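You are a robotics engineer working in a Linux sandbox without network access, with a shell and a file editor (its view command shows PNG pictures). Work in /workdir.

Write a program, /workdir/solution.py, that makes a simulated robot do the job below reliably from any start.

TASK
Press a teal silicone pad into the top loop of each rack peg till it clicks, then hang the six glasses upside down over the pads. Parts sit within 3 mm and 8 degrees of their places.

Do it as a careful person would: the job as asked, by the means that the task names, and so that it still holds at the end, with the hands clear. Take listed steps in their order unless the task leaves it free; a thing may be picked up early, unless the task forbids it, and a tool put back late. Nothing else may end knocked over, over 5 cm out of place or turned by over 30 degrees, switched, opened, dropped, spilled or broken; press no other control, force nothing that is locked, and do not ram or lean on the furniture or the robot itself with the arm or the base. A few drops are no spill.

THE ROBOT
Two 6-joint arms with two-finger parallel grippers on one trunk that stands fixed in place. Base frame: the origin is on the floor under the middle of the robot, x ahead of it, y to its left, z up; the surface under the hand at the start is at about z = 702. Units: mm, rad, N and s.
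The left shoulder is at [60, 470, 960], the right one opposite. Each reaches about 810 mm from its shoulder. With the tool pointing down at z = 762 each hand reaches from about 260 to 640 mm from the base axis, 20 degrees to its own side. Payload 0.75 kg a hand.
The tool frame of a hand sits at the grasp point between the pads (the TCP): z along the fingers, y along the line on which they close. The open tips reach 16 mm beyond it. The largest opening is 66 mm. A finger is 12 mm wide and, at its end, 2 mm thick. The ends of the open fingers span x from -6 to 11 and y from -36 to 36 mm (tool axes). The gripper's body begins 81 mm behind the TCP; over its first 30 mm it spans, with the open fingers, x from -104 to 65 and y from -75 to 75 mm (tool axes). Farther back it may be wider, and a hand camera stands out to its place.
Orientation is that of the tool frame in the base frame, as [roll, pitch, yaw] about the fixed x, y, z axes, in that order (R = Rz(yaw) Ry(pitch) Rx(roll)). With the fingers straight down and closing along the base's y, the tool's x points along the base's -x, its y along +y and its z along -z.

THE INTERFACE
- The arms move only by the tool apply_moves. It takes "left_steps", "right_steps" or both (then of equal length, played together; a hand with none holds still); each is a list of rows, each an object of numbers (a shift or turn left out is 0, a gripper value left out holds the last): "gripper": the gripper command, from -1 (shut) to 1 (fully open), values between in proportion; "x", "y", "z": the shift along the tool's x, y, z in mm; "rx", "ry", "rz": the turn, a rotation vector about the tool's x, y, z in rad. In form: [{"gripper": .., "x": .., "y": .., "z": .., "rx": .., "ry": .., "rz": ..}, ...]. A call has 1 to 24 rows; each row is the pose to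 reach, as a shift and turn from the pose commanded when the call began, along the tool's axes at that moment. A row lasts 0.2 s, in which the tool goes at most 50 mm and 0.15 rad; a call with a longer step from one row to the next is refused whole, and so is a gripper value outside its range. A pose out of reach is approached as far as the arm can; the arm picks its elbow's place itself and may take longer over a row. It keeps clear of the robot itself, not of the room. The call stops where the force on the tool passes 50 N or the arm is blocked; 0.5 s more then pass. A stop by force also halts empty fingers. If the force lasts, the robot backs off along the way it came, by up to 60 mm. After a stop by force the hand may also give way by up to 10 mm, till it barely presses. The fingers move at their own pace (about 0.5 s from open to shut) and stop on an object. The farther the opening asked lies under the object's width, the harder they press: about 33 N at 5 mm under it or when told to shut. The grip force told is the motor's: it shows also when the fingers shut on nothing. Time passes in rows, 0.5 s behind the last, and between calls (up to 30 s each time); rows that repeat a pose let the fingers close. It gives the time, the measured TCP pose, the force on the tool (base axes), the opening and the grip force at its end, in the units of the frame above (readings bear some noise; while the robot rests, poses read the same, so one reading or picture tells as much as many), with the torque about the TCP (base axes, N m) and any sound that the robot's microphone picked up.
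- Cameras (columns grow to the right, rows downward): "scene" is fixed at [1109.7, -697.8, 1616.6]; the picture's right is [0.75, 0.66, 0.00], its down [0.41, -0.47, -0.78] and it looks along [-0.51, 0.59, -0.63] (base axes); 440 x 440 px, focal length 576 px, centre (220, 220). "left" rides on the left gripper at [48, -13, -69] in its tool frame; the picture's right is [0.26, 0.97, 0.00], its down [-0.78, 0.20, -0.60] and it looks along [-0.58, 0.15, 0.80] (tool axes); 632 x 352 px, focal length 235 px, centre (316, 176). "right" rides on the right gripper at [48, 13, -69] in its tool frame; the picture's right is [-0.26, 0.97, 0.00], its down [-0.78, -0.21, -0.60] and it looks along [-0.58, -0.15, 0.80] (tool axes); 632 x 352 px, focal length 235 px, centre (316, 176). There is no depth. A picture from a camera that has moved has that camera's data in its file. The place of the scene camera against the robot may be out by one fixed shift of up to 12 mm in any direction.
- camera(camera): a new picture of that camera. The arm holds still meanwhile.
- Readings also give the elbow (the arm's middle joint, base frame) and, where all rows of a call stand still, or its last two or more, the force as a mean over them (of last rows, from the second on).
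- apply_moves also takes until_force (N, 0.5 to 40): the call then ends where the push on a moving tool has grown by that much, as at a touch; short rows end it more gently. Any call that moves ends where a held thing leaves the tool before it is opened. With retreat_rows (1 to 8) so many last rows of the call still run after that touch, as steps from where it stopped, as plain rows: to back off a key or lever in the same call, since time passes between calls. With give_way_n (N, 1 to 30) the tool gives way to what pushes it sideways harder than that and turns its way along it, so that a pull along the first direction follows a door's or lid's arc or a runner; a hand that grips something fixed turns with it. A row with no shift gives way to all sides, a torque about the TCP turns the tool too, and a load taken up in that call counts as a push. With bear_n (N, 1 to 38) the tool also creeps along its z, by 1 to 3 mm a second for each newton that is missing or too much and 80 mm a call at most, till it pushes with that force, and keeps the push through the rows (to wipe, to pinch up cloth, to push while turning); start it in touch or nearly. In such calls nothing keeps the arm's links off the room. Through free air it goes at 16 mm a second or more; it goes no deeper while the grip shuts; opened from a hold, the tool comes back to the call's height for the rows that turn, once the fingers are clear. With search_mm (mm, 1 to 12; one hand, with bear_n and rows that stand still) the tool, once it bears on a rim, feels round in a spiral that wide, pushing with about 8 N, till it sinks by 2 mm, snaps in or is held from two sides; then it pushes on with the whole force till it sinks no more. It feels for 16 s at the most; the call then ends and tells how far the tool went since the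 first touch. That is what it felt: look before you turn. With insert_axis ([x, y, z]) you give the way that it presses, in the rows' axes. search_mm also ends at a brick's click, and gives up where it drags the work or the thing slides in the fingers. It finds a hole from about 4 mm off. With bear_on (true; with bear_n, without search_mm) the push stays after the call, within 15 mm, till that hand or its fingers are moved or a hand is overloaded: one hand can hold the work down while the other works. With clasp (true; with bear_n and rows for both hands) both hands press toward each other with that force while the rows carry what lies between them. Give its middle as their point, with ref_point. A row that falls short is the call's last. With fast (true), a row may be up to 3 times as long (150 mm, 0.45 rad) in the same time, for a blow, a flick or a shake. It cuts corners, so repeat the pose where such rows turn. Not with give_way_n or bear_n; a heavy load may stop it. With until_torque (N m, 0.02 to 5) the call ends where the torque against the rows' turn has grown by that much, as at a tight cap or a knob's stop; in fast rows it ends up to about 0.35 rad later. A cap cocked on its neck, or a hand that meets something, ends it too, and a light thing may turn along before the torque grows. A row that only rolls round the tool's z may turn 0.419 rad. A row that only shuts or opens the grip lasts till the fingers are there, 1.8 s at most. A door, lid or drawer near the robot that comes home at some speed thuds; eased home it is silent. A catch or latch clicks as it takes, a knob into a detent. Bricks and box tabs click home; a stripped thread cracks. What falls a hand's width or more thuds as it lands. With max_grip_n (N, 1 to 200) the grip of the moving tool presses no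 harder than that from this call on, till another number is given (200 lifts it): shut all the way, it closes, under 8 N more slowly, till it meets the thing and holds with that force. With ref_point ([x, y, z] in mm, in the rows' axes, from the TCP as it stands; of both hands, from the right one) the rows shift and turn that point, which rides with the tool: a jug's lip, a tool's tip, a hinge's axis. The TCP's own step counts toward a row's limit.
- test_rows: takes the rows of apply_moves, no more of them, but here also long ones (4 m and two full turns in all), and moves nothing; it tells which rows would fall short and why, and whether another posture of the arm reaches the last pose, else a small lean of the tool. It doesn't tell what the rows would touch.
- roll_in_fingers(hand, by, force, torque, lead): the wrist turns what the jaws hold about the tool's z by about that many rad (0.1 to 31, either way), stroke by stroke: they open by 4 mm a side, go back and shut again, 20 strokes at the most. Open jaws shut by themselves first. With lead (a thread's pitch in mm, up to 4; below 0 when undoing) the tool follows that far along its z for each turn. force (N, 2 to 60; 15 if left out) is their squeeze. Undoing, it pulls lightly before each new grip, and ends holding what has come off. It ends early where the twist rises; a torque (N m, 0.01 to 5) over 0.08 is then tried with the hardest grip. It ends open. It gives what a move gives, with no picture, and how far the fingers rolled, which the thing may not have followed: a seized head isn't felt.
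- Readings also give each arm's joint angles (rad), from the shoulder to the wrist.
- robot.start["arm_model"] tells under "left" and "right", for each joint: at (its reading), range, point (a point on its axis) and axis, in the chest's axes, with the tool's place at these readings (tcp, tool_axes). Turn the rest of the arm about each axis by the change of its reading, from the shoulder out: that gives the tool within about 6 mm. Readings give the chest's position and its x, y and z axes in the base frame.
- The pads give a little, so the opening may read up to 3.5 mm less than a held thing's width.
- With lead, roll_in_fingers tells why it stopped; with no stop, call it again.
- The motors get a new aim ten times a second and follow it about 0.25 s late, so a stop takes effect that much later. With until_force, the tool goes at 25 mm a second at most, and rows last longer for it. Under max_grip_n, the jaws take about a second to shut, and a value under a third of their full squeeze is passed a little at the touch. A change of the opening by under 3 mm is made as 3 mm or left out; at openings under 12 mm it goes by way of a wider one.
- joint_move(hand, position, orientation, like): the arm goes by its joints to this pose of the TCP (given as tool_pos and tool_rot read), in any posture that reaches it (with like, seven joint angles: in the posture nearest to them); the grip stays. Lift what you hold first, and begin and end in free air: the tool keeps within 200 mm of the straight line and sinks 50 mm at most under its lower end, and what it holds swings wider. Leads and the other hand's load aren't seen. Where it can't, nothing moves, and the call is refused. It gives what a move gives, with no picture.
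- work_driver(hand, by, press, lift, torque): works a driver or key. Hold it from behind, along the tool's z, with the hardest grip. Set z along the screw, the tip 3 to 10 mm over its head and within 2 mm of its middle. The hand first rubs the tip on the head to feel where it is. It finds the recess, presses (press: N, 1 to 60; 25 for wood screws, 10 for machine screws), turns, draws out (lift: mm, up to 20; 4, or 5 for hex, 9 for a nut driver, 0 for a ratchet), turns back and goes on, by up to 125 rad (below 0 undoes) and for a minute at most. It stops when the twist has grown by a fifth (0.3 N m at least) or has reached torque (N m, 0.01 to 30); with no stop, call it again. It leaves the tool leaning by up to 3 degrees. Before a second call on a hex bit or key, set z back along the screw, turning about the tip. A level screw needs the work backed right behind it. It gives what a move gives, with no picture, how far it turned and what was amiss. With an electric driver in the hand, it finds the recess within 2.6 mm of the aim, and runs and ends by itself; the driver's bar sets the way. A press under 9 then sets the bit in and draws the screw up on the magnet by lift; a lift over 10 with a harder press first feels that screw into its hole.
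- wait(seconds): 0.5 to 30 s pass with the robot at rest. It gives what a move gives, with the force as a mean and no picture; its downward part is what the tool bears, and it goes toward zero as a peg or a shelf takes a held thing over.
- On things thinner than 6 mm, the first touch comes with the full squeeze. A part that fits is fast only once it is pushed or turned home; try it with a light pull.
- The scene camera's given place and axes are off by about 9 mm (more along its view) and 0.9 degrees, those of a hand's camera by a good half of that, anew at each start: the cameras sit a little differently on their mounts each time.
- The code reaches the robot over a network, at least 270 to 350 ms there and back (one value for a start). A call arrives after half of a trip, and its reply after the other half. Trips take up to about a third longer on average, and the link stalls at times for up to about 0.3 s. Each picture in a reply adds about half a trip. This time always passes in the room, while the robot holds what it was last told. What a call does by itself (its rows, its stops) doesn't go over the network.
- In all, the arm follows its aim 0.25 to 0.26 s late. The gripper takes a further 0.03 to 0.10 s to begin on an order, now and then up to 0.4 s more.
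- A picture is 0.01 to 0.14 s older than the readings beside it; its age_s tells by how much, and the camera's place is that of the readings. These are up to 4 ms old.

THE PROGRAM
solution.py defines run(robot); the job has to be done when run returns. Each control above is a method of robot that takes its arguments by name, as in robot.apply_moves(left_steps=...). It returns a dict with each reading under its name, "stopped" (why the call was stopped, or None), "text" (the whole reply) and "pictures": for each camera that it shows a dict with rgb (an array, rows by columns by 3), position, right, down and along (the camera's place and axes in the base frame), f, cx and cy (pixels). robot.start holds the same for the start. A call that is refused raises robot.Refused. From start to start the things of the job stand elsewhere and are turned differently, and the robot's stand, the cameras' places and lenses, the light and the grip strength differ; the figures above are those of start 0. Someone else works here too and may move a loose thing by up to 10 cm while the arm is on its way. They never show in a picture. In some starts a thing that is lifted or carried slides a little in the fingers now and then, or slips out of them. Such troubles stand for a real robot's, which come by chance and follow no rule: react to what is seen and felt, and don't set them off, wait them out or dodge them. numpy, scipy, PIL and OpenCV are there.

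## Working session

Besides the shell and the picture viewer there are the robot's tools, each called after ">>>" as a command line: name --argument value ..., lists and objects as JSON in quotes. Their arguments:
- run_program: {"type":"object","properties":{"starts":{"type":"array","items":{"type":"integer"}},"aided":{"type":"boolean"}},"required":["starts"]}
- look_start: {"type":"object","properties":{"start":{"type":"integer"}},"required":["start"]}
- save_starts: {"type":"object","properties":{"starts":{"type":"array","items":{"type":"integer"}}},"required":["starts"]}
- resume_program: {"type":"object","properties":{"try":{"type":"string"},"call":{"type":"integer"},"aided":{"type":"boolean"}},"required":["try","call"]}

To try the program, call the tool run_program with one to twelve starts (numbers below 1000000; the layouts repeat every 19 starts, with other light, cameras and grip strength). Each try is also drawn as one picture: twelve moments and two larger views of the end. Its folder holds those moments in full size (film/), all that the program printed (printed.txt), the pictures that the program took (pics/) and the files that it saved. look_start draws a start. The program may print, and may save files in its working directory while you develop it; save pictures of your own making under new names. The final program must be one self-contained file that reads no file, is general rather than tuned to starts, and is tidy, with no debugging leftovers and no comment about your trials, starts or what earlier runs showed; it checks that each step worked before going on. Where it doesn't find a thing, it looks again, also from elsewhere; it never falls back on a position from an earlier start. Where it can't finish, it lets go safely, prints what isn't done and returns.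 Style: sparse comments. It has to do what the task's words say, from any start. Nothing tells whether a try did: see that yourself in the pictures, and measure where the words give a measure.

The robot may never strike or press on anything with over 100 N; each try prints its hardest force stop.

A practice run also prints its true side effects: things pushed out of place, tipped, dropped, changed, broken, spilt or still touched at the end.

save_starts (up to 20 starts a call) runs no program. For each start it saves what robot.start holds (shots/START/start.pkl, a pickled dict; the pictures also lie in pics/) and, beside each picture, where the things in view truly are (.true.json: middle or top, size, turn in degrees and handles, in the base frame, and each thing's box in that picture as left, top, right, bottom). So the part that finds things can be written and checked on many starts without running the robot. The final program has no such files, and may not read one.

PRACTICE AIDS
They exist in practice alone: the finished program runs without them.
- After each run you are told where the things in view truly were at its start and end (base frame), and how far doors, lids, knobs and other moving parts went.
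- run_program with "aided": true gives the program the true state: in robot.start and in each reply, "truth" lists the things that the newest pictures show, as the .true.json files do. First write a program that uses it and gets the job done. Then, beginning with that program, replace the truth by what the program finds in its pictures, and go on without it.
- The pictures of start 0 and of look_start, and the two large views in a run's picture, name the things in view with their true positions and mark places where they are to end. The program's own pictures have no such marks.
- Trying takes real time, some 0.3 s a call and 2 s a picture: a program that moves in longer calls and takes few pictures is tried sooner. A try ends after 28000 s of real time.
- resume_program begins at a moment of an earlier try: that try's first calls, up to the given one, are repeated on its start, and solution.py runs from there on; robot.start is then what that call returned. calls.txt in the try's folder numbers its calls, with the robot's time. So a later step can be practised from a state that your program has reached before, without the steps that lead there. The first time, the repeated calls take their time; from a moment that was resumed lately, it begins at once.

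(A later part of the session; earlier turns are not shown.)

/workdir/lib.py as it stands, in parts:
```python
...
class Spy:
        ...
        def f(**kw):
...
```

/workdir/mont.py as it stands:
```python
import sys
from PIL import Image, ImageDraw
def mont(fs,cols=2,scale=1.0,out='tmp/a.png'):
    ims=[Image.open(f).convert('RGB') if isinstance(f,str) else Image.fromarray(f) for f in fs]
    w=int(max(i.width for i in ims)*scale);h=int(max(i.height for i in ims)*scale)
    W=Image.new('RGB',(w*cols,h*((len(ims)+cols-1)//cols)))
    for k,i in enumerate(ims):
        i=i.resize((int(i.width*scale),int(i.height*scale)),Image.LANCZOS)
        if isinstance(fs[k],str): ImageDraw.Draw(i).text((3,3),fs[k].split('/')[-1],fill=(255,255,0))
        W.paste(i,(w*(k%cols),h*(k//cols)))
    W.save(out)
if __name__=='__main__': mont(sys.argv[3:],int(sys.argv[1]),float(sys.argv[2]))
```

```bash
cd /workdir && cat src/k_glasses.py src/z_run.py debug.py; cat L F ed.py
```

```text
# ---- Handling glasses. They are wider than the fingertips open, so the left hand takes them by the wall, and the
# right hand by the foot, slantwise and deep between its fingers, where these stand farther apart.

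PEG_ORDER = (1, 4, 0, 2, 3, 5)
PINCH_HEIGHT = 94.0
FOOT_HOLD = shift([-19.4, 0, -32]) @ turn(1, -25 * DEG) @ shift(-11 * Z)


def rim_grips(cell, spot):
    """Tool poses that pinch an upright glass's wall, and how far each of them leans along it, camera up."""
    spin, lean, flip = grid(SPINS[::2], np.array([0, 18, 30, 40, 50, 60]) * DEG, [np.pi / 2, -np.pi / 2]).T
    wall = shift(spot) @ turn(2, spin) @ shift(cell.size * np.array([39.6, 0, PINCH_HEIGHT])) @ turn(1, np.pi + 0.07)
    inset = np.c_[np.full(len(lean), -1.5), 0 * lean, 6 * np.sin(lean) - 4]
    return wall @ turn(2, flip) @ turn(1, lean) @ shift(inset), lean


def take_glass(cell, index):
    """Lifts a glass by its wall. Returns the arm that holds it."""
    arm, spot = cell.left, cell.glasses.pop(index)
    for _ in range(3):
        tools, lean = rim_grips(cell, spot)
        grip = cell.choose_low(arm, tools, 30, 50 * lean)
        if grip is None:
            raise Failed("a glass stands where the hand can't get at it")
        cell.travel(arm, shift(60 * Z) @ grip, width=OPEN)
        view = arm.look()
        found = spot_glasses([view], spot - 90, spot + 90, cell.table, cell.size, 0.75, 0)
        LOG('glass', spot, [(f[0] - spot, round(float(f[1]), 2)) for f in found[:2]], 'lean', angle_between(grip[:3, 2], -Z) / DEG)
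        KEEP('over', view=view, guess=shift(spot))
        found = [other for other, score, _ in found if score > 0.27 and nearest(other, cell.glasses) > 50]
        if found and norm(found[0] - spot) < 12:
            break
        spot = found[0] if found else spot
    else:
        raise Failed("a glass isn't where it was seen")
    grip, spot = shift(found[0] - spot) @ grip, found[0]
    TRUE('embossed', spot + 52 * Z)
    with arm.dip():
        arm.line(shift(35 * Z) @ grip, width=30)
        arm.line(shift(1.5 * Z) @ grip, speed=50)
        arm.settle(grip, (2.5, 1.2, 2))
        KEEP('rim', view=arm.look(), guess=shift(spot), size=cell.size, table=cell.table)
        arm.glass = inv(arm.tool) @ shift(spot)
        arm.glass[1, 3] = place(inv(grip), spot)[1]
        arm.grip(0)
    LOG('  pinch', arm.width)
    if arm.width < 1.2:
        raise Failed("a glass wasn't gripped")
    return arm


def plan_handover(cell, held):
    """Where the left hand offers the glass, lying level under its fingers, and how the right hand comes at it."""
    pinch = heading_of(inv(held)[:3, 3])
    x, y, up, heading, rise = grid([300, 350, 400], [-60, 0, 60], [390, 430], [70, 90, 110], [0, 15, 30]).T
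    offers = pose(aim(heading * DEG, -rise * DEG, np.pi - pinch), np.c_[x, y, cell.table + up])
    takes = offers[:, None] @ turn(2, SPINS[::3]) @ inv(FOOT_HOLD)
    ease = np.minimum(cell.right.leeway(takes), cell.right.leeway(takes @ FOOT_HOLD @ shift(-80 * Z) @ inv(FOOT_HOLD)))
    for back in (0, 60):
        ease = np.minimum(ease, cell.left.leeway(offers @ shift(back * Z) @ inv(held))[:, None])
    twisted = np.nan_to_num(np.abs(cell.right.inverse(takes)[..., [3, 5]]).sum(-1))
    i, j = np.unravel_index(np.argmax(np.minimum(ease, 0.4) - 0.03 * twisted + 0.001 * rise[:, None]), ease.shape)
    LOG('handover', x[i], y[i], up[i], heading[i], rise[i], ease[i, j], cell.left.inverse(offers[i] @ inv(held)), cell.right.inverse(takes[i, j]))
    return offers[i], SPINS[::3][j]


def find_foot(cell, glass):
    """Comes at an offered glass along its axis, looking as it goes. Returns the glass's pose."""
    arm, views = cell.right, []
    for back in (100, 70, 35):
        arm.line(glass @ shift(-back * Z) @ inv(FOOT_HOLD), speed=60)
        views.append(arm.look())
        KEEP('offer', view=views[-1], guess=glass, size=cell.size)
        for share in (back / 90, 0.35):
            spread = share * np.array([0.06, 0.06, 0.001, 3, 3, 3])
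            glass, quality = fit_glass(views, glass, spread, cell.size, pivot=PINCH_HEIGHT)
        LOG('  foot', back, untwist(inv(arm.tool @ FOOT_HOLD @ shift(back * Z)) @ glass) * [57, 57, 57, 1, 1, 1], quality)
        if quality < 0.36:
            raise Failed("an offered glass isn't made out")
    return glass


def grip_foot(cell, glass):
    arm = cell.right
    for back in (16, 0):
        tool = glass @ shift(-back * Z) @ inv(FOOT_HOLD)
        arm.line(tool, speed=30)
        arm.settle(tool, (1.6, 1, 1.6 + back / 8), FOOT_HOLD)
    LOG('  at', untwist(inv(arm.tool @ FOOT_HOLD) @ glass) * [57, 57, 57, 1, 1, 1])
    if not 55 < arm.grip(0) < OPEN - 0.8:
        LOG('  width', arm.width)
        arm.release(OPEN)
        raise Failed("the right hand doesn't get hold of a glass")
    arm.glass = FOOT_HOLD


def hand_over(cell):
    left, right = cell.left, cell.right
    offer, spin = plan_handover(cell, left.glass)
    cell.travel(left, offer @ inv(left.glass))
    LOG('  offered', left.width)
    glass, cell.at_work = left.tool @ left.glass @ turn(2, spin), None
    cell.travel(right, glass @ shift(-100 * Z) @ inv(FOOT_HOLD), width=OPEN)
    with right.dip(-glass[:3, 2]):
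        grip_foot(cell, find_foot(cell, glass))
        left.release(24)
    cell.at_work = left.side


def check_glass(cell, view):
    arm = cell.right
    seen, quality = fit_glass([view], arm.tool @ arm.glass, (0.015, 0.04, 0.001, 2, 0.3, 1), cell.size)
    LOG('  held', untwist(inv(arm.tool @ FOOT_HOLD) @ seen) * [57, 57, 57, 1, 1, 1], quality, arm.width)
    KEEP('ingrip', view=view, guess=arm.tool @ arm.glass, size=cell.size, spread=(0.015, 0.04, 0.001, 2, 0.3, 1))
    if arm.width < 50:
        raise Failed("a glass has left the right hand")
    arm.glass = inv(arm.tool) @ seen
    return seen


def go_over_peg(cell, peg, hold, height):
    """Brings the right hand over a peg, a little outward, where the fingertips can pass the rack's handle.
    Returns how the glass will hang, in the rack's frame."""
    arm, (x, y, _) = cell.right, LOOPS[peg]
    places = cell.hanging(peg) @ turn(2, np.pi * (x > 0) + SPINS / 4)
    tools = cell.rack @ places @ inv(hold)
    room = cell.room(arm, tools, points=cell.obstacles(arm, but=peg))
    best = cell.choose(arm, tools, room, 8 * np.abs(SPINS / 4) - 5 * np.clip(room, -3, 12), least=-3)
    if best is None:
        raise Failed("a peg is out of reach")
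    LOG('hang', peg, SPINS[best] / 4 / DEG, room[best], arm.leeway(tools[best]))
    cell.travel(arm, cell.rack @ shift([7 * np.sign(x), 0.035 * y, height]) @ places[best] @ inv(hold), OPEN)
    return places[best]


def let_go_at(cell, peg, glass):
    arm = cell.right
    arm.rise(3, speed=20)
    arm.settle(shift(1.8 * Z) @ glass @ shift(cell.drift) @ inv(arm.glass), (0.6, 0.6, 1), arm.glass)
    LOG('  drop', (inv(glass) @ arm.tool @ arm.glass)[:3, 3], cell.drift[:2])
    cell.hung[peg] = np.inf
    arm.release(OPEN)
    arm.rise(35, speed=40)


def centre_glass(cell, peg, glass, limits):
    """From just above a peg, takes its glass up again and again till it is no farther off its pad than the limit."""
    arm = cell.right
    for limit in limits + (np.inf,):
        view = arm.look()
        KEEP('hung', view=view, guess=glass, size=cell.size, spread=(0.02, 0.02, 0.001, 2, 2, 2))
        seen, _ = fit_glass([view], glass, (0.005, 0.005, 0.001, 9, 9, 1), cell.size)
        seen, quality = fit_glass([view], seen, (0.02, 0.02, 0.001, 2, 2, 2), cell.size)
        off = pad_under(view, seen, cell.size) if quality > 0.35 else None
        LOG('  hung', seen[:3, 3] - glass[:3, 3], seen[:2, 2] / DEG, quality, 'off', None if off is None else off @ seen[:3, :2])
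        CHECK(peg, seen, off)
        if off is None and peg in cell.hung:
            raise Failed("a hung glass isn't made out")
        if off is None:
            break
        if cell.hung.get(peg) == np.inf:
            cell.drift = np.clip(cell.drift + 0.5 * np.clip(off @ seen[:3, :3], -3, 3), -3, 3)
        cell.hung[peg] = norm(off)
        if norm(off) < limit:
            break
        grip_foot(cell, seen)
        del cell.hung[peg]
        check_glass(cell, arm.look())
        glass = pose(glass, seen[:3, 3] + off)
        let_go_at(cell, peg, glass)


def hang_glass(cell, peg):
    """Hangs the glass in the right hand over a pad."""
    arm = cell.right
    hanging = go_over_peg(cell, peg, arm.glass, 120)
    view = arm.look()
    check_glass(cell, view)
    goal = cell.sight_rack(arm, view) @ hanging
    with arm.dip():
        arm.line(shift(-78 * Z) @ arm.tool, shift(12 * Z) @ goal @ inv(arm.glass), speed=70)
        arm.lower(goal @ inv(arm.glass))
        LOG('  down', (arm.tool @ arm.glass)[:3, 3] - goal[:3, 3], (arm.forward(arm.goal) @ arm.glass)[2, 3] - goal[2, 3], arm.force)
        view = arm.look()
        glass = check_glass(cell, view)
        off = pad_under(view, glass, cell.size)
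        LOG('  off', off)
        arm.relax()
        if off is None or abs(glass[2, 3] - goal[2, 3]) > 10:
            raise Failed("a glass doesn't come to rest on its pad")
        goal = pose(goal, glass[:3, 3] + off)
        let_go_at(cell, peg, goal)
        centre_glass(cell, peg, goal, (1.5, 1.5, 1.7, 1.9, 2.1))


def inspect_peg(cell, peg):
    """Centres the glass on a peg if need be. Tells whether there is one."""
    hanging = go_over_peg(cell, peg, FOOT_HOLD, 120)
    with cell.right.dip():
        cell.right.rise(-82)
        centre_glass(cell, peg, cell.rack @ hanging, (2.1, 2.0, 2.2, 2.5))
    return peg in cell.hung


def hang_next_glass(cell, failures):
    free = [peg for peg in PEG_ORDER if peg not in cell.hung]
    if not free:
        return all(inspect_peg(cell, peg) for peg in PEG_ORDER)
    if cell.right.glass is None:
        if failures and inspect_peg(cell, free[0]):  # a glass that slipped may have fallen onto its peg
            return False
        if not cell.glasses:
            raise Failed("a glass wasn't found")
        arm = take_glass(cell, np.argsort(nearest(cell.glasses, SHOULDER["left"]))[failures % len(cell.glasses)])
        if angle_between(arm.tool[:3, 2], -Z) > 24 * DEG:
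            set_aside(cell, arm)
            return False
        hand_over(cell)
    hang_glass(cell, free[0])
    return False
# ---- The job

def empty_hands(cell, keep_glass=False):
    for arm in cell.arms.values():
        if arm.width < 1.2:
            arm.pad = arm.glass = None
        if arm.pad is not None or arm.glass is not None and not (keep_glass and arm is cell.right):
            set_aside(cell, arm)


def recover(cell):
    near = cell.arms[cell.at_work or "right"].tool[:3, 3]
    empty_hands(cell, keep_glass=True)
    with suppress(Failed):
        cell.seek_rack()
    cell.survey(near=near)


def persist(cell, step):
    """Repeats a step till it reports the end. After a failure the table is looked over anew."""
    failures = 0
    for _ in range(40):
        SAVE(cell, step.__name__)
        try:
            if failures:
                recover(cell)
            if step(cell, failures):
                return
            failures = 0
        except Failed as reason:
            LOG('FAILED', reason)
            failures += 1
            if failures > 6:
                raise
    raise Failed("the work doesn't come to an end")


def fill_rack(cell):
    views = cell.calibrate()
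    LOG(gauge(cell))
    cell.survey(views)
    for step in (clear_way, bring_rack, fit_next_pad, hang_next_glass):
        persist(cell, step)


def park(cell):
    for arm in cell.arms.values():
        cell.travel(arm, rest_pose(arm))


def run(robot):
    cell = Cell(robot)
    for stage in (fill_rack, empty_hands, lambda cell: persist(cell, return_rack), park):
        try:
            stage(cell)
        except Failed as reason:
            print("Gave up a step:", reason)
    LOG('END', np.array(list(cell.hung.values())))
    FINAL()
    missing = {"pads aren't in": 6 - len(cell.padded), "glasses aren't hung": 6 - len(cell.hung),
               "glasses may hang off the middle of their pads": sum(off > 3 for off in cell.hung.values())}
    for what, count in missing.items():
        if count:
            print(f"Not done: {count} {what}")
    if cell.way is not None and apart(cell.way[0], cell.rack) > 40:
        print("Not done: the rack isn't back in its place")
import pickle as _pk, os as _os
np.set_printoptions(precision=2,suppress=True,linewidth=200)
_S=dict(n=0,t=0,last=None,robot=None,quiet=False)
def LOG(*a):
    if _S['quiet']: return
    a=[round(float(v),2) if isinstance(v,(float,np.floating)) else v for v in a]
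    if _S['robot'] is None: print(*a); return
    with open('log.txt','a') as f: print('%d %.0f'%(_S['n'],_S['t']),*a,file=f)
def KEEP(tag,**k):
    if _S['robot'] is None: return
    with open('keep.pkl','ab') as f: _pk.dump(dict({a:tuple(b) if isinstance(b,View) else b for a,b in k.items()},tag=tag,n=_S['n'],truth=things(),W=_S.get('W')),f)
def SAVE(cell,tag=''):
    robots={s:a.robot for s,a in cell.arms.items()}
    for a in cell.arms.values(): a.robot=None
    n=_S['n']; _pk.dump(dict(vars(cell),arms={s:vars(a) for s,a in cell.arms.items()},left=0,right=0,estimate={k:v for k,v in vars(cell.estimate).items() if k!='arms'},_W=_S.get('W')),open('state_%d.pkl'%n,'wb')); LOG('SAVED',n,tag)
    for s,a in cell.arms.items(): a.robot=robots[s]
def LOAD(robot,folder,n,cls=None):
    d=_pk.load(open('/workdir/runs/%s/state_%d.pkl'%(folder,n),'rb')); _S['n']=n; robot.start=robot.wait(seconds=.5); cell=(cls or Cell)(robot)
    for s,a in cell.arms.items(): vars(a).update(d['arms'][s],robot=robot); a.read(robot.start)
    vars(cell.estimate).update(d['estimate']); _S['W']=d['_W']
    vars(cell).update({k:v for k,v in d.items() if k not in ('arms','left','right','estimate','_W')}); return cell
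def gauge(cell):
    t=_S['robot'].start.get('truth')
    if not t: return
    t=[x for x in (t['things'] if isinstance(t,dict) else t) if x['name']=='glass rack'][0]; _S['W']=cell.rack@inv(pose(turn(2,(t['yaw']+90)*DEG),(*t['centre'][:2],t['foot_top_z'][0]))); LOG('gauge',_S['W'][:3,3],heading_of(_S['W'][:3,0])/DEG,'size',t['size'][0]/2.62)
def things(name=''):
    t=(_S['last'] or {}).get('truth') or []; t=t['things'] if isinstance(t,dict) else t
    return [x for x in t if name in x['name']]
def TRUE(name,near,tag=''):
    L=things(name)
    if L:
        W=_S.get('W',np.eye(4)); t=min(L,key=lambda t:norm(place(W,t['centre'])-near)); LOG('  true',tag,name,t['centre'],'est-true',near-place(W,t['centre']),'tilt',t['tilt'],'yaw',t.get('yaw')); return t
def kept(folder):
    out=[]
    with open(folder+'/keep.pkl','rb') as f:
        while True:
            try: out.append(_pk.load(f))
            except EOFError: return out
class Spy:
    def __init__(s,r): s._r=r; s.start=r.start; s.Refused=r.Refused; _S['robot']=s; _S['last']=r.start
    def __getattr__(s,k):
        def f(**kw):
            _S['n']+=1; r=getattr(s._r,k)(**kw); _S['t']=r.get('time',_S['t'])
            if r.get('pictures'):
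                _S['last']=r; _S['pads']=(_S.get('pads',[])+[t['centre'] for t in things('silicone') if t['centre'][2]>850])
            if k=='apply_moves' and _S.get('trace'):
                with open('trace.pkl','ab') as f: _pk.dump((_S['n'],kw,{a:b for a,b in r.items() if a not in('pictures','truth','text')}),f)
            if r.get('stopped') or r.get('heard'): LOG('  !',r.get('stopped'),r.get('heard'))
            for key in r:
                if 'reach' in key: LOG('  !',key,r[key])
            return r
        return f
if 'run' in globals():
    _run=run
    def run(robot): _run(Spy(robot))
VERBOSE=False
def draw(rgb,uv,box=None,k=2,gamma=.7,r=1.):
    x0,y0,x1,y1=box or (0,0,rgb.shape[1],rgb.shape[0])
    im=cv2.warpAffine((255*(rgb/255.)**gamma).astype(np.uint8),np.array([[k,0,(.5-x0)*k-.5],[0,k,(.5-y0)*k-.5]],float),(int((x1-x0)*k),int((y1-y0)*k)),flags=cv2.INTER_CUBIC)
    for U,c in zip(uv if isinstance(uv,list) else [uv],((255,0,0),(0,255,0),(0,120,255),(255,255,0))):
        for u in U.reshape(-1,2): cv2.circle(im,tuple(np.round(((u-[x0,y0]+.5)*k-.5)*16).clip(-99999,99999).astype(int).tolist()),int(16*r),c,-1,cv2.LINE_AA,4)
    return im
def CHECK(peg,seen,off):
    G=things('embossed'); W=_S.get('W')
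    if not G or W is None or not _S.get('pads'): return
    g=min(G,key=lambda t:norm((place(W,t['centre'])-seen[:3,3])[:2])); p=min(_S['pads'][::-1],key=lambda p:round(norm(np.subtract(p,g['centre'])[:2])/30))
    d=(W[:3,:3]@np.subtract(p,g['centre'])*[1,1,0])@seen[:3,:2]
    LOG('  TRUEOFF',peg,d,'err',None if off is None else off@seen[:3,:2]-d,'tilt',g['tilt'],'rack',[(*t['centre'][:2],t['yaw']) for t in things('glass rack')])
def FINAL():
    pass
#!/bin/bash
# L [run-prefix] : log without sightings
d=$(ls -d /workdir/runs/${1}* | tail -1); echo $d; grep -v ' sight \|SAVED' $d/log.txt | sed 's/  */ /g; s/\[ /[/g; s/array//g' | cut -c1-170; tail -3 $d/printed.txt
#!/bin/bash
# F run : failures and ends of each start
for d in /workdir/runs/${1}*; do echo "== $(basename $d)"; grep 'FAILED\|END\| ! \|slide: off' $d/log.txt | grep -v 'None snap' | sed 's/  */ /g; s/\[ /[/g; s/(the readings.*//; s/hand out of reach, approached as far as the arm can/OOR/' | cut -c1-140; done
def sub(f,*pairs):
    f='/workdir/'+f; s=open(f).read()
    for a,b in pairs:
        assert a in s,(f,a); s=s.replace(a,b)
    open(f,'w').write(s)
def cut(f,a,b,new):
    f='/workdir/'+f; s=open(f).read(); i=s.index(a); j=s.index(b,i+1) if b else len(s)
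    open(f,'w').write(s[:i]+new+s[j:])
```

View /workdir/start0/pics/000_scene.png

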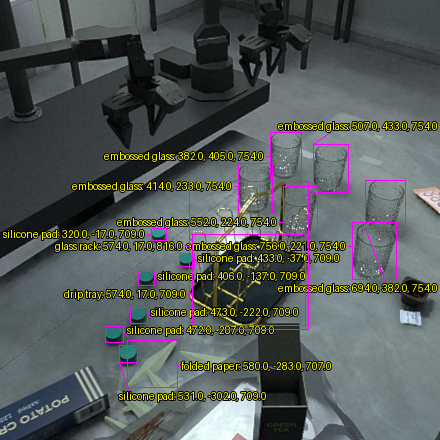

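```bash
cd /workdir && ./F 055 | cut -c1-150 | head -120
```

```text
== 055_start13
153 353 ! stopped in row 18 (right hand): the held thing left the tool; the commanded pose is now the measured one thud, thud, thud
153 353 FAILED the right arm was stopped in row 18 (right hand): the held thing left the tool; the commanded pose is now the measured one
154 359 ! None thud
258 586 slide: off 436.03 [537.82 107.21] 11.15
279 638 slide: off 9.23 [368.75 -223.09] -18.61
287 654 FAILED a pad has moved
340 771 FAILED a pad lies where no hand can get at it
429 956 FAILED a pad lies where no hand can get at it
497 1091 FAILED a pad lies where no hand can get at it
561 1223 FAILED a pad lies where no hand can get at it
608 1319 FAILED a pad lies where no hand can get at it
653 1411 FAILED a pad lies where no hand can get at it
697 1499 FAILED a pad lies where no hand can get at it
742 1591 FAILED a pad lies where no hand can get at it
786 1679 FAILED a pad lies where no hand can get at it
831 1771 FAILED a pad lies where no hand can get at it
837 1784 FAILED the rack wasn't found
889 1889 slide: off 431.25 [371.9 -221.63] -18.32
904 1929 slide: off 16.21 [529.14 109.88] 13.66
908 1938 END []
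== 055_start4
155 339 slide: off 386.34 [594.78 -25.31] 15.74
171 379 slide: off 11.73 [390.13 -158.18] -44.26
271 577 FAILED a pad isn't where it was seen
359 748 FAILED a pad doesn't click in
780 1665 slide: off 388.51 [388.57 -158.47] -44.76
796 1706 slide: off 33.77 [603.65 -56.45] 14.48
810 1733 slide: off 35.95 [607.15 -58.57] 16.45
825 1762 slide: off 36.29 [606.89 -59.12] 16.4
836 1786 slide: off 37.76 [608.57 -59.28] 16.82
846 1806 FAILED the rack doesn't slide to its place
850 1812 slide: off 36.88 [607.89 -58.55] 16.86
862 1837 slide: off 36.81 [607.35 -59.44] 16.44
874 1862 slide: off 38.85 [607.61 -60.69] 16.94
886 1887 slide: off 38.47 [608.75 -59.73] 16.95
897 1910 slide: off 38.31 [608.72 -59.6 ] 16.94
908 1932 FAILED the rack doesn't slide to its place
912 1938 slide: off 38.97 [609.2 -59.59] 17.21
923 1962 slide: off 39.03 [608.77 -60.32] 16.96
934 1985 slide: off 39.16 [609.55 -59.78] 17.13
944 2006 slide: off 39.82 [609.17 -60.56] 17.21
956 2031 slide: off 38.76 [608.67 -60.06] 16.97
965 2050 FAILED the rack doesn't slide to its place
969 2056 slide: off 39.33 [609.43 -60.07] 17.11
980 2079 slide: off 40.04 [609.06 -60.76] 17.26
991 2102 slide: off 40.34 [609.92 -60.64] 17.28
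1001 2124 slide: off 40.27 [609.75 -60.84] 17.17
1012 2147 slide: off 40.21 [609.81 -60.56] 17.27
1023 2170 FAILED the rack doesn't slide to its place
1027 2175 slide: off 39.09 [609.29 -60.68] 16.67
1039 2200 slide: off 39.02 [608.4 -61.16] 16.57
1050 2224 slide: off 39.87 [609.62 -61.07] 16.84
1061 2246 slide: off 39.98 [609.57 -61.04] 16.94
1074 2273 slide: off 39.54 [609.05 -61.04] 16.81
1083 2292 FAILED the rack doesn't slide to its place
1087 2298 slide: off 40.01 [609.65 -60.94] 16.99
1098 2321 slide: off 41.15 [610.33 -61.39] 17.24
1110 2345 slide: off 40.88 [610.15 -61.2 ] 17.24
1121 2368 slide: off 41.03 [610.38 -61.44] 17.14
1132 2392 slide: off 41.47 [610.28 -61.59] 17.35
1142 2412 FAILED the rack doesn't slide to its place
1146 2418 slide: off 39.9 [608.76 -61.97] 16.57
1157 2442 slide: off 41.19 [610.16 -62.17] 16.9
1169 2466 slide: off 41.08 [610. -62.2] 16.86
1181 2491 slide: off 41.28 [609.38 -62.78] 16.82
1191 2513 slide: off 40.91 [609.54 -62.39] 16.76
1204 2539 FAILED the rack doesn't slide to its place
1208 2548 END [0.78 0.81 0.85 0.46 1. 0.55]
== 055_start6
200 448 slide: off 459.97 [604. 75.06] 9.17
215 490 slide: off 10.24 [383.24 -226.92] -28.25
718 1590 slide: off 452.0 [387.76 -225.82] -27.93
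733 1630 slide: off 43.05 [578.34 64.36] 2.87
733 1630 FAILED the rack's handle is out of reach
737 1635 slide: off 44.75 [578.62 64.53] 2.07
737 1635 FAILED the rack's handle is out of reach
741 1640 slide: off 44.11 [577.21 64.04] 2.91
741 1640 FAILED the rack's handle is out of reach
745 1644 slide: off 44.33 [578.05 64.17] 2.5
745 1644 FAILED the rack's handle is out of reach
749 1649 slide: off 44.18 [577.47 64.12] 2.77
749 1649 FAILED the rack's handle is out of reach
753 1654 slide: off 44.53 [577.63 64.01] 2.59
753 1654 FAILED the rack's handle is out of reach
757 1658 slide: off 44.55 [577.3 63.76] 2.75
757 1658 FAILED the rack's handle is out of reach
761 1668 END [0.54 1.38 1.38 1.12 0.49 1.05]
```

```bash
cd /workdir && ./L 055_start6 | sed -n 1,140p | cut -c1-150
```

```text
/workdir/runs/055_start6
7 9 eye left [6.81 5.62 2.9 4.6 -0.89 7.15] 0.94
15 23 eye right [-0.66 1.37 -6.31 -1.2 7.13 -2.83] 0.99
18 30 find [57, 199, 62, 133]
18 30 true glass rack [609.0, 81.0, 823.0] est-true [-9.81 15.57 -2.55] tilt 0 yaw -80.0
58 123 rack [603.36 75.81 709.49] 9.14 99.38 zero [-0.16 0.27 0.22 1.82 0.18 1.94] [-0.47 0.29 0.31 0.23 2.34 2.38]
58 123 gauge [-6.79 3.97 1.49] -0.86 size 100.0
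58 123 None
85 191 survey 25 pads [[443.0, 89.0], [452.0, -11.0], [577.0, -149.0], [546.0, -231.0], [481.0, -214.0], [387.0, -201.0]] glasses [[590.0, 416.0], [40
85 191 in the way [0, 1, 2, 3, 4, 5] []
88 199 pad right [386.44 -200.44 725.49] [-0.64 0.5 0.1 ] 0.98 lean 0.0
92 205 between [-0.57 -0.27 0.75] 1.0
93 208 gripped 31.4
95 210 held [0.44 -0.09 -0.44] 1.0 31.4
95 210 aside [258. -128. 725.39]
100 223 in the way [0, 1, 2, 3, 4] []
102 227 pad right [481.32 -214.23 725.96] [0.21 0.21 0.56] 1.0 lean 0.0
107 235 between [-0.38 0.55 0.82] 1.0
108 237 gripped 31.4
110 240 held [0.33 0.07 -0.27] 0.88 31.4
110 240 aside [258. -62. 725.39]
115 254 in the way [0, 1, 2, 3] []
117 259 pad right [545.87 -230.26 726.17] [0.32 0.68 0.78] 1.0 lean 0.0
122 267 between [-0.28 0.12 0.61] 1.0
123 269 gripped 31.4
125 272 held [0.16 -0.09 -0.62] 1.0 31.4
125 272 aside [258. 4. 725.39]
130 287 in the way [0, 1, 2] []
132 291 pad right [451.73 -11.05 726.24] [-0.71 0.16 0.84] 0.96 lean 15.0
135 295 between [-0.62 -0.43 0.25] 1.0
136 298 gripped 31.4
138 300 held [0.42 0.04 -0.38] 1.0 31.4
138 300 aside [258. -403. 725.39]
144 319 in the way [0, 1] []
146 324 pad right [577. -148.19 726.55] [0.43 0.94 1.15] 1.0 lean 15.0
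148 327 between [0.23 0.04 -0.11] 1.0
149 329 gripped 31.4
151 332 held [0.32 -0.17 -1.07] 1.0 31.4
151 332 aside [258. -469. 725.39]
156 347 in the way [0] []
159 354 pad right [442.59 88.95 726.5 ] [-0.82 0.13 1.1 ] 0.98 lean 30.0
163 360 between [-0.25 -0.52 -0.76] 1.0
164 363 gripped 31.4
166 365 held [0.87 -0.02 -0.38] 1.0 31.4
166 365 aside [313. -29. 725.39]
171 380 in the way [] []
197 441 survey 9 pads [[315.0, -28.0], [260.0, 5.0], [258.0, -61.0], [259.0, -128.0], [259.0, -470.0], [258.0, -405.0]] glasses [[400.0, 424.0], [590.
197 441 in the way [] []
200 448 find [51, 208, 53, 137]
200 448 true glass rack [609.0, 81.0, 823.0] est-true [0.64 -0.76 -0.6 ] tilt 0 yaw -80.0
200 448 slide: off 459.97 [604. 75.06] 9.17
200 448 true tray [609.0, 81.0, 716.0] est-true [0.64 -0.76 -0.1 ] tilt 0 yaw -80.0
200 448 hold -40.0 20.0 90.0 18.58 15
206 465 lag [-0.52 0.76 0.99] lead [-0.01 0.19 -0.2 -0.1 0.37 -0.15] 6.2 [7.5 7.5 0.1]
207 469 lag [1.14 2.73 0.52] lead [-0.12 -0.1 0.2 0.38 0.53 -0.2 ] 5.9 [5.8 6.7 0.3]
208 472 lag [-1.13 0.12 0.11] lead [-0.24 0.09 -0.17 1. 0.74 -0.93] 5.8 [4.8 6.1 0.2]
209 476 lag [2.57 -1.18 -0.01] lead [0.11 -0.19 0.19 0.85 0.57 -1.01] 5.8 [4.2 6.5 -0.5]
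210 479 lag [-0.36 0.83 -0.15] lead [0.08 -0.17 0.19 0.76 0.77 -0.77] 5.8 [2.6 6.5 0.6]
215 490 find [229, 40, 61, 36]
215 490 true glass rack [391.0, -223.0, 823.0] est-true [2.43 -2.05 -0.95] tilt 0 yaw -118.0
215 490 slide: off 10.24 [383.24 -226.92] -28.25
215 490 true tray [391.0, -222.0, 716.0] est-true [2.41 -3.05 -0.45] tilt 0 yaw -117.0
217 495 pad right [314.93 -27.87 725.33] [-0.11 0.5 -0.06] 1.0 lean 0.0
221 501 between [-0.75 0.52 0.44] 1.0
222 504 gripped 31.4
224 507 held [0.17 -0.07 -0.51] 1.0 31.4
224 507 press 0
227 514 held [-0.06 -0.03 0.08] 1.0 31.4
233 526 push 5 [-0.78 1.6 2.99] [-0.2 0.6 8.4] 32.3
234 528 push 12 [-0.66 1.71 2.78] [1.1 0.1 16. ] 32.3
235 530 push 19 [-0.73 1.81 2.56] [3.2 2.2 21.7] 32.3
236 532 ! None snap
236 532 push 26 [-0.44 1.23 1.46] [-4.6 -3.5 24.2] 32.3
240 540 seated [0.98 -0.43 3.02] 1.0
240 540 true silicone [486.0, -175.0, 878.0] est-true [3.51 -0.41 0.63] tilt 0 yaw -55.0
242 546 pad right [259.93 6.48 725.07] [0.33 1.55 -0.33] 1.0 lean 0.0
246 552 between [-0.52 -0.11 0.69] 0.9
247 555 gripped 31.4
249 557 held [-0. -0.08 -0.44] 0.97 31.4
249 557 press 1
252 565 held [-0.07 -0.01 0.14] 1.0 31.4
255 572 push 5 [1.04 0.74 2.5 ] [0.1 -0.6 11.8] 32.3
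256 574 push 12 [1.23 0.78 2.53] [3.2 1.1 20. ] 32.3
257 576 push 19 [0.72 0.64 2.25] [-2.5 -1.4 21.8] 32.3
258 578 ! None snap
258 578 push 26 [-0.04 0.12 1.19] [-3.2 -2.5 26.2] 32.3
262 586 seated [0.44 0.45 2.74] 1.0
262 586 true silicone [442.0, -259.0, 878.0] est-true [2.96 -0.6 0.27] tilt 0 yaw -67.0
264 591 pad right [258.99 -59.44 725.03] [0.52 1.5 -0.37] 1.0 lean 0.0
267 596 between [-0.86 -0.02 0.92] 0.96
268 599 gripped 31.4
270 601 held [0.04 -0.17 -0.52] 0.94 31.4
270 601 press 2
273 609 held [-0.02 0.02 0.07] 1.0 31.4
281 624 push 5 [1.44 -0.74 3.33] [4.4 1.8 9.7] 32.3
282 626 push 12 [1.55 -0.57 3.12] [3.6 1.3 15.6] 32.3
283 628 push 19 [1.22 -0.76 2.93] [-1.6 0.7 19.3] 32.3
284 630 ! None snap
284 630 push 26 [0.65 -0.99 2.08] [1.5 0.9 24.3] 32.3
288 637 seated [0.66 0.19 2.64] 1.0
288 637 true silicone [399.0, -344.0, 878.0] est-true [3.84 -0.53 -0.11] tilt 0 yaw -108.0
290 643 pad right [259.55 -126.62 724.63] [0.42 1.31 -0.77] 0.94 lean 0.0
293 648 between [-0.8 -0.19 1.29] 1.0
294 650 gripped 31.4
296 653 held [0.22 -0.12 -0.68] 1.0 31.4
296 653 press 3
299 659 held [-0.43 -0.15 0.6 ] 0.94 31.4
303 668 push 5 [1.13 1.99 3.49] [-0.1 -0.5 13. ] 32.3
304 670 push 12 [1.17 2.07 3.18] [0.6 2.6 19.6] 32.3
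305 673 ! None snap
305 673 push 19 [0.95 1.65 2.1 ] [1.8 0.6 22.6] 32.3
309 680 seated [0.43 -0.52 2.28] 0.94
309 680 true silicone [374.0, -116.0, 878.0] est-true [3. -0.56 -0.39] tilt 0 yaw 34.0
311 686 pad right [259.28 -467.6 725.77] [0.05 2.58 0.37] 1.0 lean 15.0
315 692 between [-0.16 0. 0.08] 1.0
316 695 gripped 31.4
318 698 held [0.38 -0.19 -0.71] 1.0 31.4
318 698 press 4
321 705 held [-0.1 0.05 0.8 ] 1.0 32.3
328 718 push 5 [0.46 0.08 3.21] [-3.3 -2.3 11.9] 32.3
329 720 push 12 [1.4 0.7 3.16] [0.5 -1. 19. ] 32.3
330 722 ! None snap
330 722 push 19 [0.92 0.21 1.94] [-0.5 -2.2 22.5] 32.3
334 729 seated [-0.69 0.66 3.63] 1.0
334 729 true silicone [331.0, -201.0, 878.0] est-true [2.54 -0.73 1.31] tilt 0 yaw -109.0
336 734 pad right [257.92 -402.1 725.99] [0.07 2.8 0.6 ] 1.0 lean 15.0
339 739 between [0.1 0.22 -0.08] 1.0
340 742 gripped 31.4
342 744 held [-0.07 -0.22 -0.51] 1.0 31.4
342 744 press 5
345 751 held [-0.12 0.11 0.84] 0.97 32.5
348 758 push 5 [1.15 1.64 3.65] [-0.8 -1.2 15.1] 32.5
349 760 push 12 [1.53 1.91 3.47] [2.2 -0.4 22.1] 32.5
350 762 ! None snap
350 762 push 19 [1.26 1.27 2.13] [1.1 -1.7 27.9] 32.5
354 768 seated [0.02 0.81 3.86] 1.0
354 768 true silicone [289.0, -283.0, 878.0] est-true [3.15 -0.98 1.45] tilt 0 yaw 31.0
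357 775 glass [400.5 424. 709.49] [(([-1.5 , 1.5 , -0.43]), 0.51)] lean 4.01
357 775 true embossed [402.0, 429.0, 760.0] est-true [-2.61 -1.38 -0.43] tilt 0 yaw -114.0
364 788 pinch 3.4
```

```bash
cd /workdir && grep -n "lag\|hold " runs/055_start4/log.txt | sed 's/  */ /g' | sed -n 1,22p | cut -c1-170; grep -l "left the tool" runs/*/log.txt runs/*/printed.txt 2>/dev/null; cat t/kv.py; ls runs/055_start13 | head -30; ls runs/055_start13/pics | sed -n 95,125p
```

```text
64:155 339 hold -30.0 0.0 90.0 24.74 15
66:160 350 lag [-5.93 15.04 0.01] lead [-1.27 -0.45 0.74 -0.42 0.15 -0.03] 5.9 [14.2 12.9 0.6]
67:161 355 lag [ 12.13 -19.62 -0.45] lead [ 0.94 -0.6 0.91 -0.21 -0.01 0.73] 5.7 [12.2 7.2 -0.9]
68:162 359 lag [-1.77 0.99 -0.82] lead [ 0.66 -0.64 0.79 -0.09 -0.12 0.03] 5.7 [9.5 7.2 0.5]
69:163 363 lag [-1.88 1.22 -1.07] lead [ 0.38 -0.52 0.37 0.01 0.29 0.14] 5.7 [ 7.3 6.8 -0.1]
70:164 366 lag [-0.33 1.28 0.01] lead [ 0.11 -0.67 0.5 0.24 0.18 0.13] 5.7 [ 6. 6.8 -0.5]
388:780 1665 hold -30.0 -10.0 90.0 8.64 15
390:786 1679 lag [ -8.04 -10.51 -9.55] lead [ 0.19 -0.39 -1.68 -0.46 -0.9 -0.63] 4.6 [-13.8 -14.1 -3.6]
391:787 1682 lag [ 3.13 -3.69 -2. ] lead [ 0.68 -0.88 -1.29 -0.35 -1.21 -0.25] 4.6 [-15.1 -15.1 -5.7]
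392:788 1686 lag [ 5.62 -9.96 0.26] lead [ 1.55 -0.72 -1.82 0.69 -0.97 -0.29] 4.6 [-16.2 -17.4 -5.5]
393:789 1691 lag [ 4.7 -6.69 -1.13] lead [ 2.31 -0.96 -1.56 0.54 -0.92 -0.08] 4.4 [-16.6 -17. -8.1]
394:790 1693 lag [ 6.98 -11.88 1.06] lead [ 3.39 -0.26 -2.89 1.15 0.01 -0.46] 4.4 [-17.9 -22. -7.4]
400:796 1706 hold -20.0 10.0 -90.0 10.6 3
402:805 1724 lag [ 12.58 -30.42 -3.29] lead [ 2.65 0.25 -0.74 0.66 -0.94 0.87] 6.1 [-20.2 -19.1 0.4]
408:810 1733 hold -30.0 0.0 -90.0 7.66 3
410:820 1752 lag [ 12.76 -32.34 -3.54] lead [ 2.7 0.36 -1.01 0.89 -0.86 0.43] 5.7 [-19.4 -20.1 0. ]
416:825 1762 hold -30.0 -10.0 -90.0 8.64 3
418:831 1775 lag [ 14.4 -31.76 -1.71] lead [ 2.77 0.35 -0.88 0.64 -0.58 0.85] 6.3 [-18.8 -20.8 0.7]
424:836 1786 hold -30.0 0.0 -90.0 7.66 3
426:843 1800 lag [ 14.76 -33.64 -1.89] lead [ 2.81 0.26 -0.59 1.21 -0.99 0.52] 6.1 [-18.7 -19.5 1.9]
438:850 1812 hold -30.0 0.0 -90.0 7.66 3
440:857 1827 lag [ 13.14 -32.34 -3.09] lead [ 2.79 0.42 -1.04 0.64 -0.71 0.5 ] 5.7 [-17.8 -19.6 0. ]
runs/044_start0/log.txt
runs/055_start13/log.txt
runs/013_start1/printed.txt
runs/014_start1/printed.txt
import sys; sys.path.insert(0,'/workdir')
from lib import *
from mont import mont
d=sys.argv[1]; ns=[int(a) for a in sys.argv[2:]]
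K=kept('/workdir/runs/'+d); ims=[];seen=set()
for k in K:
    if k['n'] in ns and k['n'] not in seen:
        seen.add(k['n']); rgb=k['rgb'] if 'rgb' in k else k['view'][0]
        im=(255*(rgb/255.)**.75).astype(np.uint8); cv2.putText(im,str(k['n']),(5,20),0,.6,(255,255,0)); ims.append(im)
mont(ims,2,1.3)
calls.txt
film
film.png
keep.pkl
log.txt
pics
printed.txt
solution.py
state_112.pkl
state_127.pkl
state_140.pkl
state_153.pkl
state_208.pkl
state_255.pkl
state_279.pkl
state_287.pkl
state_340.pkl
state_408.pkl
state_429.pkl
state_497.pkl
state_561.pkl
state_608.pkl
state_653.pkl
state_697.pkl
state_742.pkl
state_786.pkl
state_831.pkl
state_837.pkl
state_85.pkl
state_99.pkl
178_right.json
178_right.png
182_right.json
182_right.png
185_right.json
185_right.png
190_right.json
190_right.png
192_right.json
192_right.png
194_right.json
194_right.png
196_right.json
196_right.png
199_right.json
199_right.png
201_right.json
201_right.png
203_right.json
203_right.png
205_right.json
205_right.png
207_right.json
207_right.png
210_right.json
210_right.png
213_left.json
213_left.png
215_left.json
215_left.png
217_left.json
```

```bash
cd /workdir && ls runs/055_start13/pics | sed -n 150,215p | grep png | tr '\n' ' '; cat mont.py; ./L 055_start13 | sed -n 36,110p | cut -c1-200; grep -B6 -A6 "left the tool" runs/044_start0/log.txt | cut -c1-200; grep -h "left the tool" runs/013_start1/printed.txt runs/014_start1/printed.txt | cut -c1-250
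```

```text
257_right.png 260_left.png 263_right.png 265_right.png 269_left.png 272_right.png 275_left.png 277_left.png 280_right.png 283_right.png 285_right.png 288_left.png 290_left.png 292_left.png 295_right.png 299_left.png 302_right.png 304_right.png 320_right.png 322_right.png 324_right.png 327_right.png 332_right.png 335_right.png 337_right.png 339_right.png 341_right.png 345_left.png 348_right.png 351_left.png 354_right.png 356_right.png 359_left.png import sys
from PIL import Image, ImageDraw
def mont(fs,cols=2,scale=1.0,out='tmp/a.png'):
    ims=[Image.open(f).convert('RGB') if isinstance(f,str) else Image.fromarray(f) for f in fs]
    w=int(max(i.width for i in ims)*scale);h=int(max(i.height for i in ims)*scale)
    W=Image.new('RGB',(w*cols,h*((len(ims)+cols-1)//cols)))
    for k,i in enumerate(ims):
        i=i.resize((int(i.width*scale),int(i.height*scale)),Image.LANCZOS)
        if isinstance(fs[k],str): ImageDraw.Draw(i).text((3,3),fs[k].split('/')[-1],fill=(255,255,0))
        W.paste(i,(w*(k%cols),h*(k//cols)))
    W.save(out)
if __name__=='__main__': mont(sys.argv[3:],int(sys.argv[1]),float(sys.argv[2]))
148 338 between [0.07 0.16 -0.28] 0.92
149 340 gripped 30.0
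151 343 held [0.26 -0.39 -1.42] 0.87 30.0
151 343 aside [258. -535. 723.11]
153 353 ! stopped in row 18 (right hand): the held thing left the tool; the commanded pose is now the measured one thud, thud, thud
153 353 FAILED the right arm was stopped in row 18 (right hand): the held thing left the tool; the commanded pose is now the measured one
154 359 ! None thud
155 359 find [53, 209, 51, 101]
155 359 true glass rack [536.0, 110.0, 818.0] est-true [0.26 -0.12 2.56] tilt 0 yaw -79.0
192 432 survey 18 pads [[574.0, -62.0], [261.0, 4.0], [260.0, -62.0], [292.0, -479.0], [292.0, -414.0]] glasses [[351.0, 229.0], [678.0, 444.0], [354.0, 361.0], [576.0, 3
192 432 in the way [0] []
196 444 pad right [574.07 -62.65 724.29] [-0.32 -1.04 1.13] 1.0 lean 30.0
199 448 between [0.2 -0.05 0.16] 1.0
200 451 gripped 30.0
202 453 held [0.08 -0.1 -1.45] 0.97 30.0
202 453 aside [258. -535. 723.17]
208 470 in the way [] []
255 577 survey 18 pads [[260.0, 4.0], [293.0, -415.0], [260.0, -62.0], [292.0, -479.0], [258.0, -535.0]] glasses [[351.0, 229.0], [338.0, 487.0], [576.0, 373.0], [354.0, 
255 577 in the way [] []
258 586 find [48, 202, 57, 121]
258 586 true glass rack [536.0, 110.0, 818.0] est-true [-0.26 -0.13 2.57] tilt 0 yaw -79.0
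258 586 slide: off 436.03 [537.82 107.21] 11.15
258 586 true tray [536.0, 110.0, 713.0] est-true [-0.26 -0.13 1.07] tilt 0 yaw -79.0
258 586 hold -40.0 10.0 90.0 22.6 15
266 606 lag [0.26 0.55 0.77] lead [0.01 0.03 0.08 -0.03 0.08 -0.57] 5.6 [7.4 9.8 -1.1]
267 609 lag [-1.2 1.94 0.59] lead [-0.12 0.14 0.05 -0.22 0.4 -0.04] 5.6 [6.7 9.4 0.5]
268 613 lag [-0.08 -0.01 0.59] lead [-0.23 0.05 0.34 -0.49 -0.16 0.26] 5.6 [4.5 7.3 0. ]
269 616 lag [-0.27 0.28 0.56] lead [-0.26 0.13 0.44 -0.82 -0.25 0.38] 5.6 [4.2 6.8 -0.2]
270 620 lag [-0.45 -0.25 0.33] lead [-0.13 0.38 0.38 -1.27 -0.05 0.66] 5.3 [3.6 6.3 1.1]
275 630 find [41, 31, 45, 27]
277 633 find [59, 58, 48, 52]
279 638 find [173, 32, 100, 38]
279 638 true glass rack [370.0, -221.0, 818.0] est-true [-3.56 0.68 2.78] tilt 0 yaw -108.0
279 638 slide: off 9.23 [368.75 -223.09] -18.61
279 638 true tray [370.0, -219.0, 713.0] est-true [-3.56 -1.32 1.28] tilt 0 yaw -108.0
281 643 pad right [260.89 4.32 723.41] [0.45 -0.03 0.24] 0.88 lean 0.0
286 651 between [-0. 0. 0.] 0.0
287 654 FAILED a pad has moved
289 658 find [53, 35, 47, 33]
291 662 find [50, 35, 46, 56]
293 667 find [165, 38, 105, 48]
293 667 true glass rack [370.0, -221.0, 818.0] est-true [-3.62 0.88 2.83] tilt 0 yaw -108.0
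340 771 survey 18 pads [[292.0, -414.0], [187.0, 21.0], [259.0, -62.0], [292.0, -479.0], [258.0, -535.0]] glasses [[351.0, 229.0], [678.0, 444.0], [576.0, 372.0], [354.0,
340 771 FAILED a pad lies where no hand can get at it
343 779 find [36, 29, 44, 32]
345 782 find [52, 39, 54, 53]
347 787 find [172, 39, 110, 41]
347 787 true glass rack [370.0, -221.0, 818.0] est-true [-3.79 0.5 2.85] tilt 0 yaw -108.0
385 864 survey 18 pads [[260.0, -62.0], [187.0, 22.0], [292.0, -414.0], [290.0, -480.0], [258.0, -533.0]] glasses [[678.0, 444.0], [576.0, 373.0], [356.0, 361.0], [687.0,
388 872 pad right [291.38 -413.48 724.27] [-0.27 0.51 0.82] 1.0 lean 15.0
392 879 between [-0.1 0.22 0.15] 1.0
393 881 gripped 30.0
395 884 held [0.18 -0.2 -1.05] 0.97 30.0
395 884 press 0
398 891 held [-0.02 -0.02 0.06] 0.97 30.0
401 898 push 5 [0.46 -0.35 1.79] [1.6 1.7 11.9] 31.9
402 900 push 12 [0.9 -0.12 1.66] [2.3 2.4 18. ] 31.9
403 903 push 19 [1.21 -0. 1.26] [-4.8 -2.8 22.8] 31.9
404 905 ! None snap
404 905 push 26 [1.01 -0.29 0.36] [3.8 0.6 33.5] 31.9
408 913 seated [0.14 0.07 2.7 ] 1.0
408 913 true silicone [456.0, -161.0, 872.0] est-true [-2.1 1.49 1.62] tilt 0 yaw 17.0
410 918 pad right [259.66 -61.73 723.7 ] [-0.1 -0.01 0.25] 0.9 lean 0.0
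413 923 between [-0.74 0.28 1.16] 0.96
414 926 gripped 30.0
416 928 held [0.37 0.03 -0.57] 0.91 30.0
416 928 press 1
419 936 held [0.07 0.07 -0.22] 0.88 30.0
422 943 push 5 [0.47 0.55 2.54] [-2.9 -2.3 13. ] 31.6
423 945 push 12 [0.46 0.64 2.34] [0.1 -0.9 18.8] 31.6
424 947 push 19 [0.55 0.64 2.14] [3.3 1.2 26.1] 31.6
425 949 ! None snap
425 949 push 26 [0.35 0.23 0.84] [3.2 0.5 31.4] 31.6
429 956 seated [0.55 0.21 2.54] 1.0
429 956 true silicone [427.0, -248.0, 872.0] est-true [-3.79 1.13 1.23] tilt 0 yaw 75.0
335 693   hung [ 0.3  -0.44  0.7 ] [ 1.31 -0.72 -0.35] [-0.21  0.06] 0.54 off [-0.32 -0.23  0.  ]
336 696 SAVED 336 
339 702 glass [412.5  235.   700.98] [(array([0.  , 0.  , 0.18]), 0.5)] lean 4.01
339 702   true  embossed [414.0, 233.0, 754.0] est-true [ 0.79  0.78 -0.82] tilt 0 yaw -18.0
343 712   pinch 2.6
343 712 handover 300.0 60.0 430.0 110.0 30.0 0.43 [ 0.89 -0.33  1.69  0.37  0.87 -2.03] [ 0.9   0.74  1.08  1.95  1.6  -0.66]
344 714   ! stopped in row 6 (left hand): the held thing left the tool; the commanded pose is now the measured one None
344 714   offered 0.0
STOP stopped in row 8 (right hand): the held thing left the tool; the commanded pose is now the measured one
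STOP stopped in row 2 (right hand): the held thing left the tool; the commanded pose is now the measured one
```

```bash
cd /workdir && P=runs/055_start13/pics; ls $P | sed -n 130,160p | grep png | tr '\n' ' '; python t/kv.py 055_start13 275 277 281 286
```

```text
222_left.png 224_left.png 226_left.png 228_left.png 230_left.png 235_right.png 238_right.png 241_right.png 250_right.png 253_left.png 257_right.png 260_left.png 263_right.png 265_right.png 269_left.png 272_right.png 
```

View /workdir/tmp/a.png

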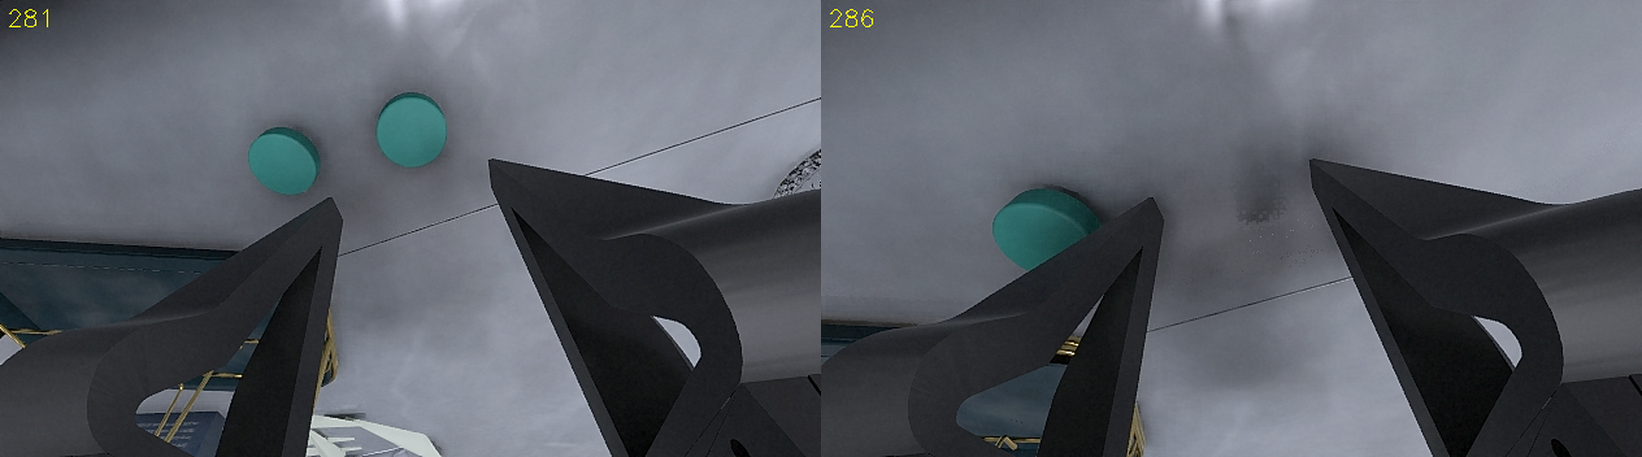

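```bash
cd /workdir && cat > t/pv.py <<'EOF'
"""pv.py RUN n...: shows the pictures taken at these call numbers"""
import sys,glob; sys.path.insert(0,'/workdir')
import numpy as np, cv2
from PIL import Image
from mont import mont
def table(d):
    d='/workdir/runs/'+d
    calls=[int(l.split()[0].rstrip(':.')) for l in open(d+'/calls.txt') if 'camera' in l and l.split()[0].rstrip(':.').isdigit()]
    pics=sorted((f for f in glob.glob(d+'/pics/*.png') if not f.split('/')[-1].startswith('000')),key=lambda f:int(f.split('/')[-1].split('_')[0]))
    return calls,pics
if __name__=='__main__':
    calls,pics=table(sys.argv[1]); print(len(calls),len(pics)); ims=[]
    for n in sys.argv[2:]:
        i=int(np.argmin(np.abs(np.array(calls)-int(n)))); im=(255*(np.array(Image.open(pics[i]).convert('RGB'))/255.)**.7).astype(np.uint8); cv2.putText(im,str(calls[i]),(5,20),0,.6,(255,255,0)); ims.append(im)
    mont(ims,2,1.0)
EOF
sed -n 270,280p runs/055_start13/calls.txt | cut -c1-120; python t/pv.py 055_start13 275 277 279 296 299 302
```

```text
270 619.7 s apply_moves
271 621.2 s apply_moves
272 623.1 s apply_moves
273 625.5 s apply_moves
274 629.8 s apply_moves
275 630.2 s camera
276 633.4 s apply_moves
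277 633.7 s camera
278 638.3 s apply_moves
279 638.7 s camera
280 643.2 s apply_moves
353 353
```

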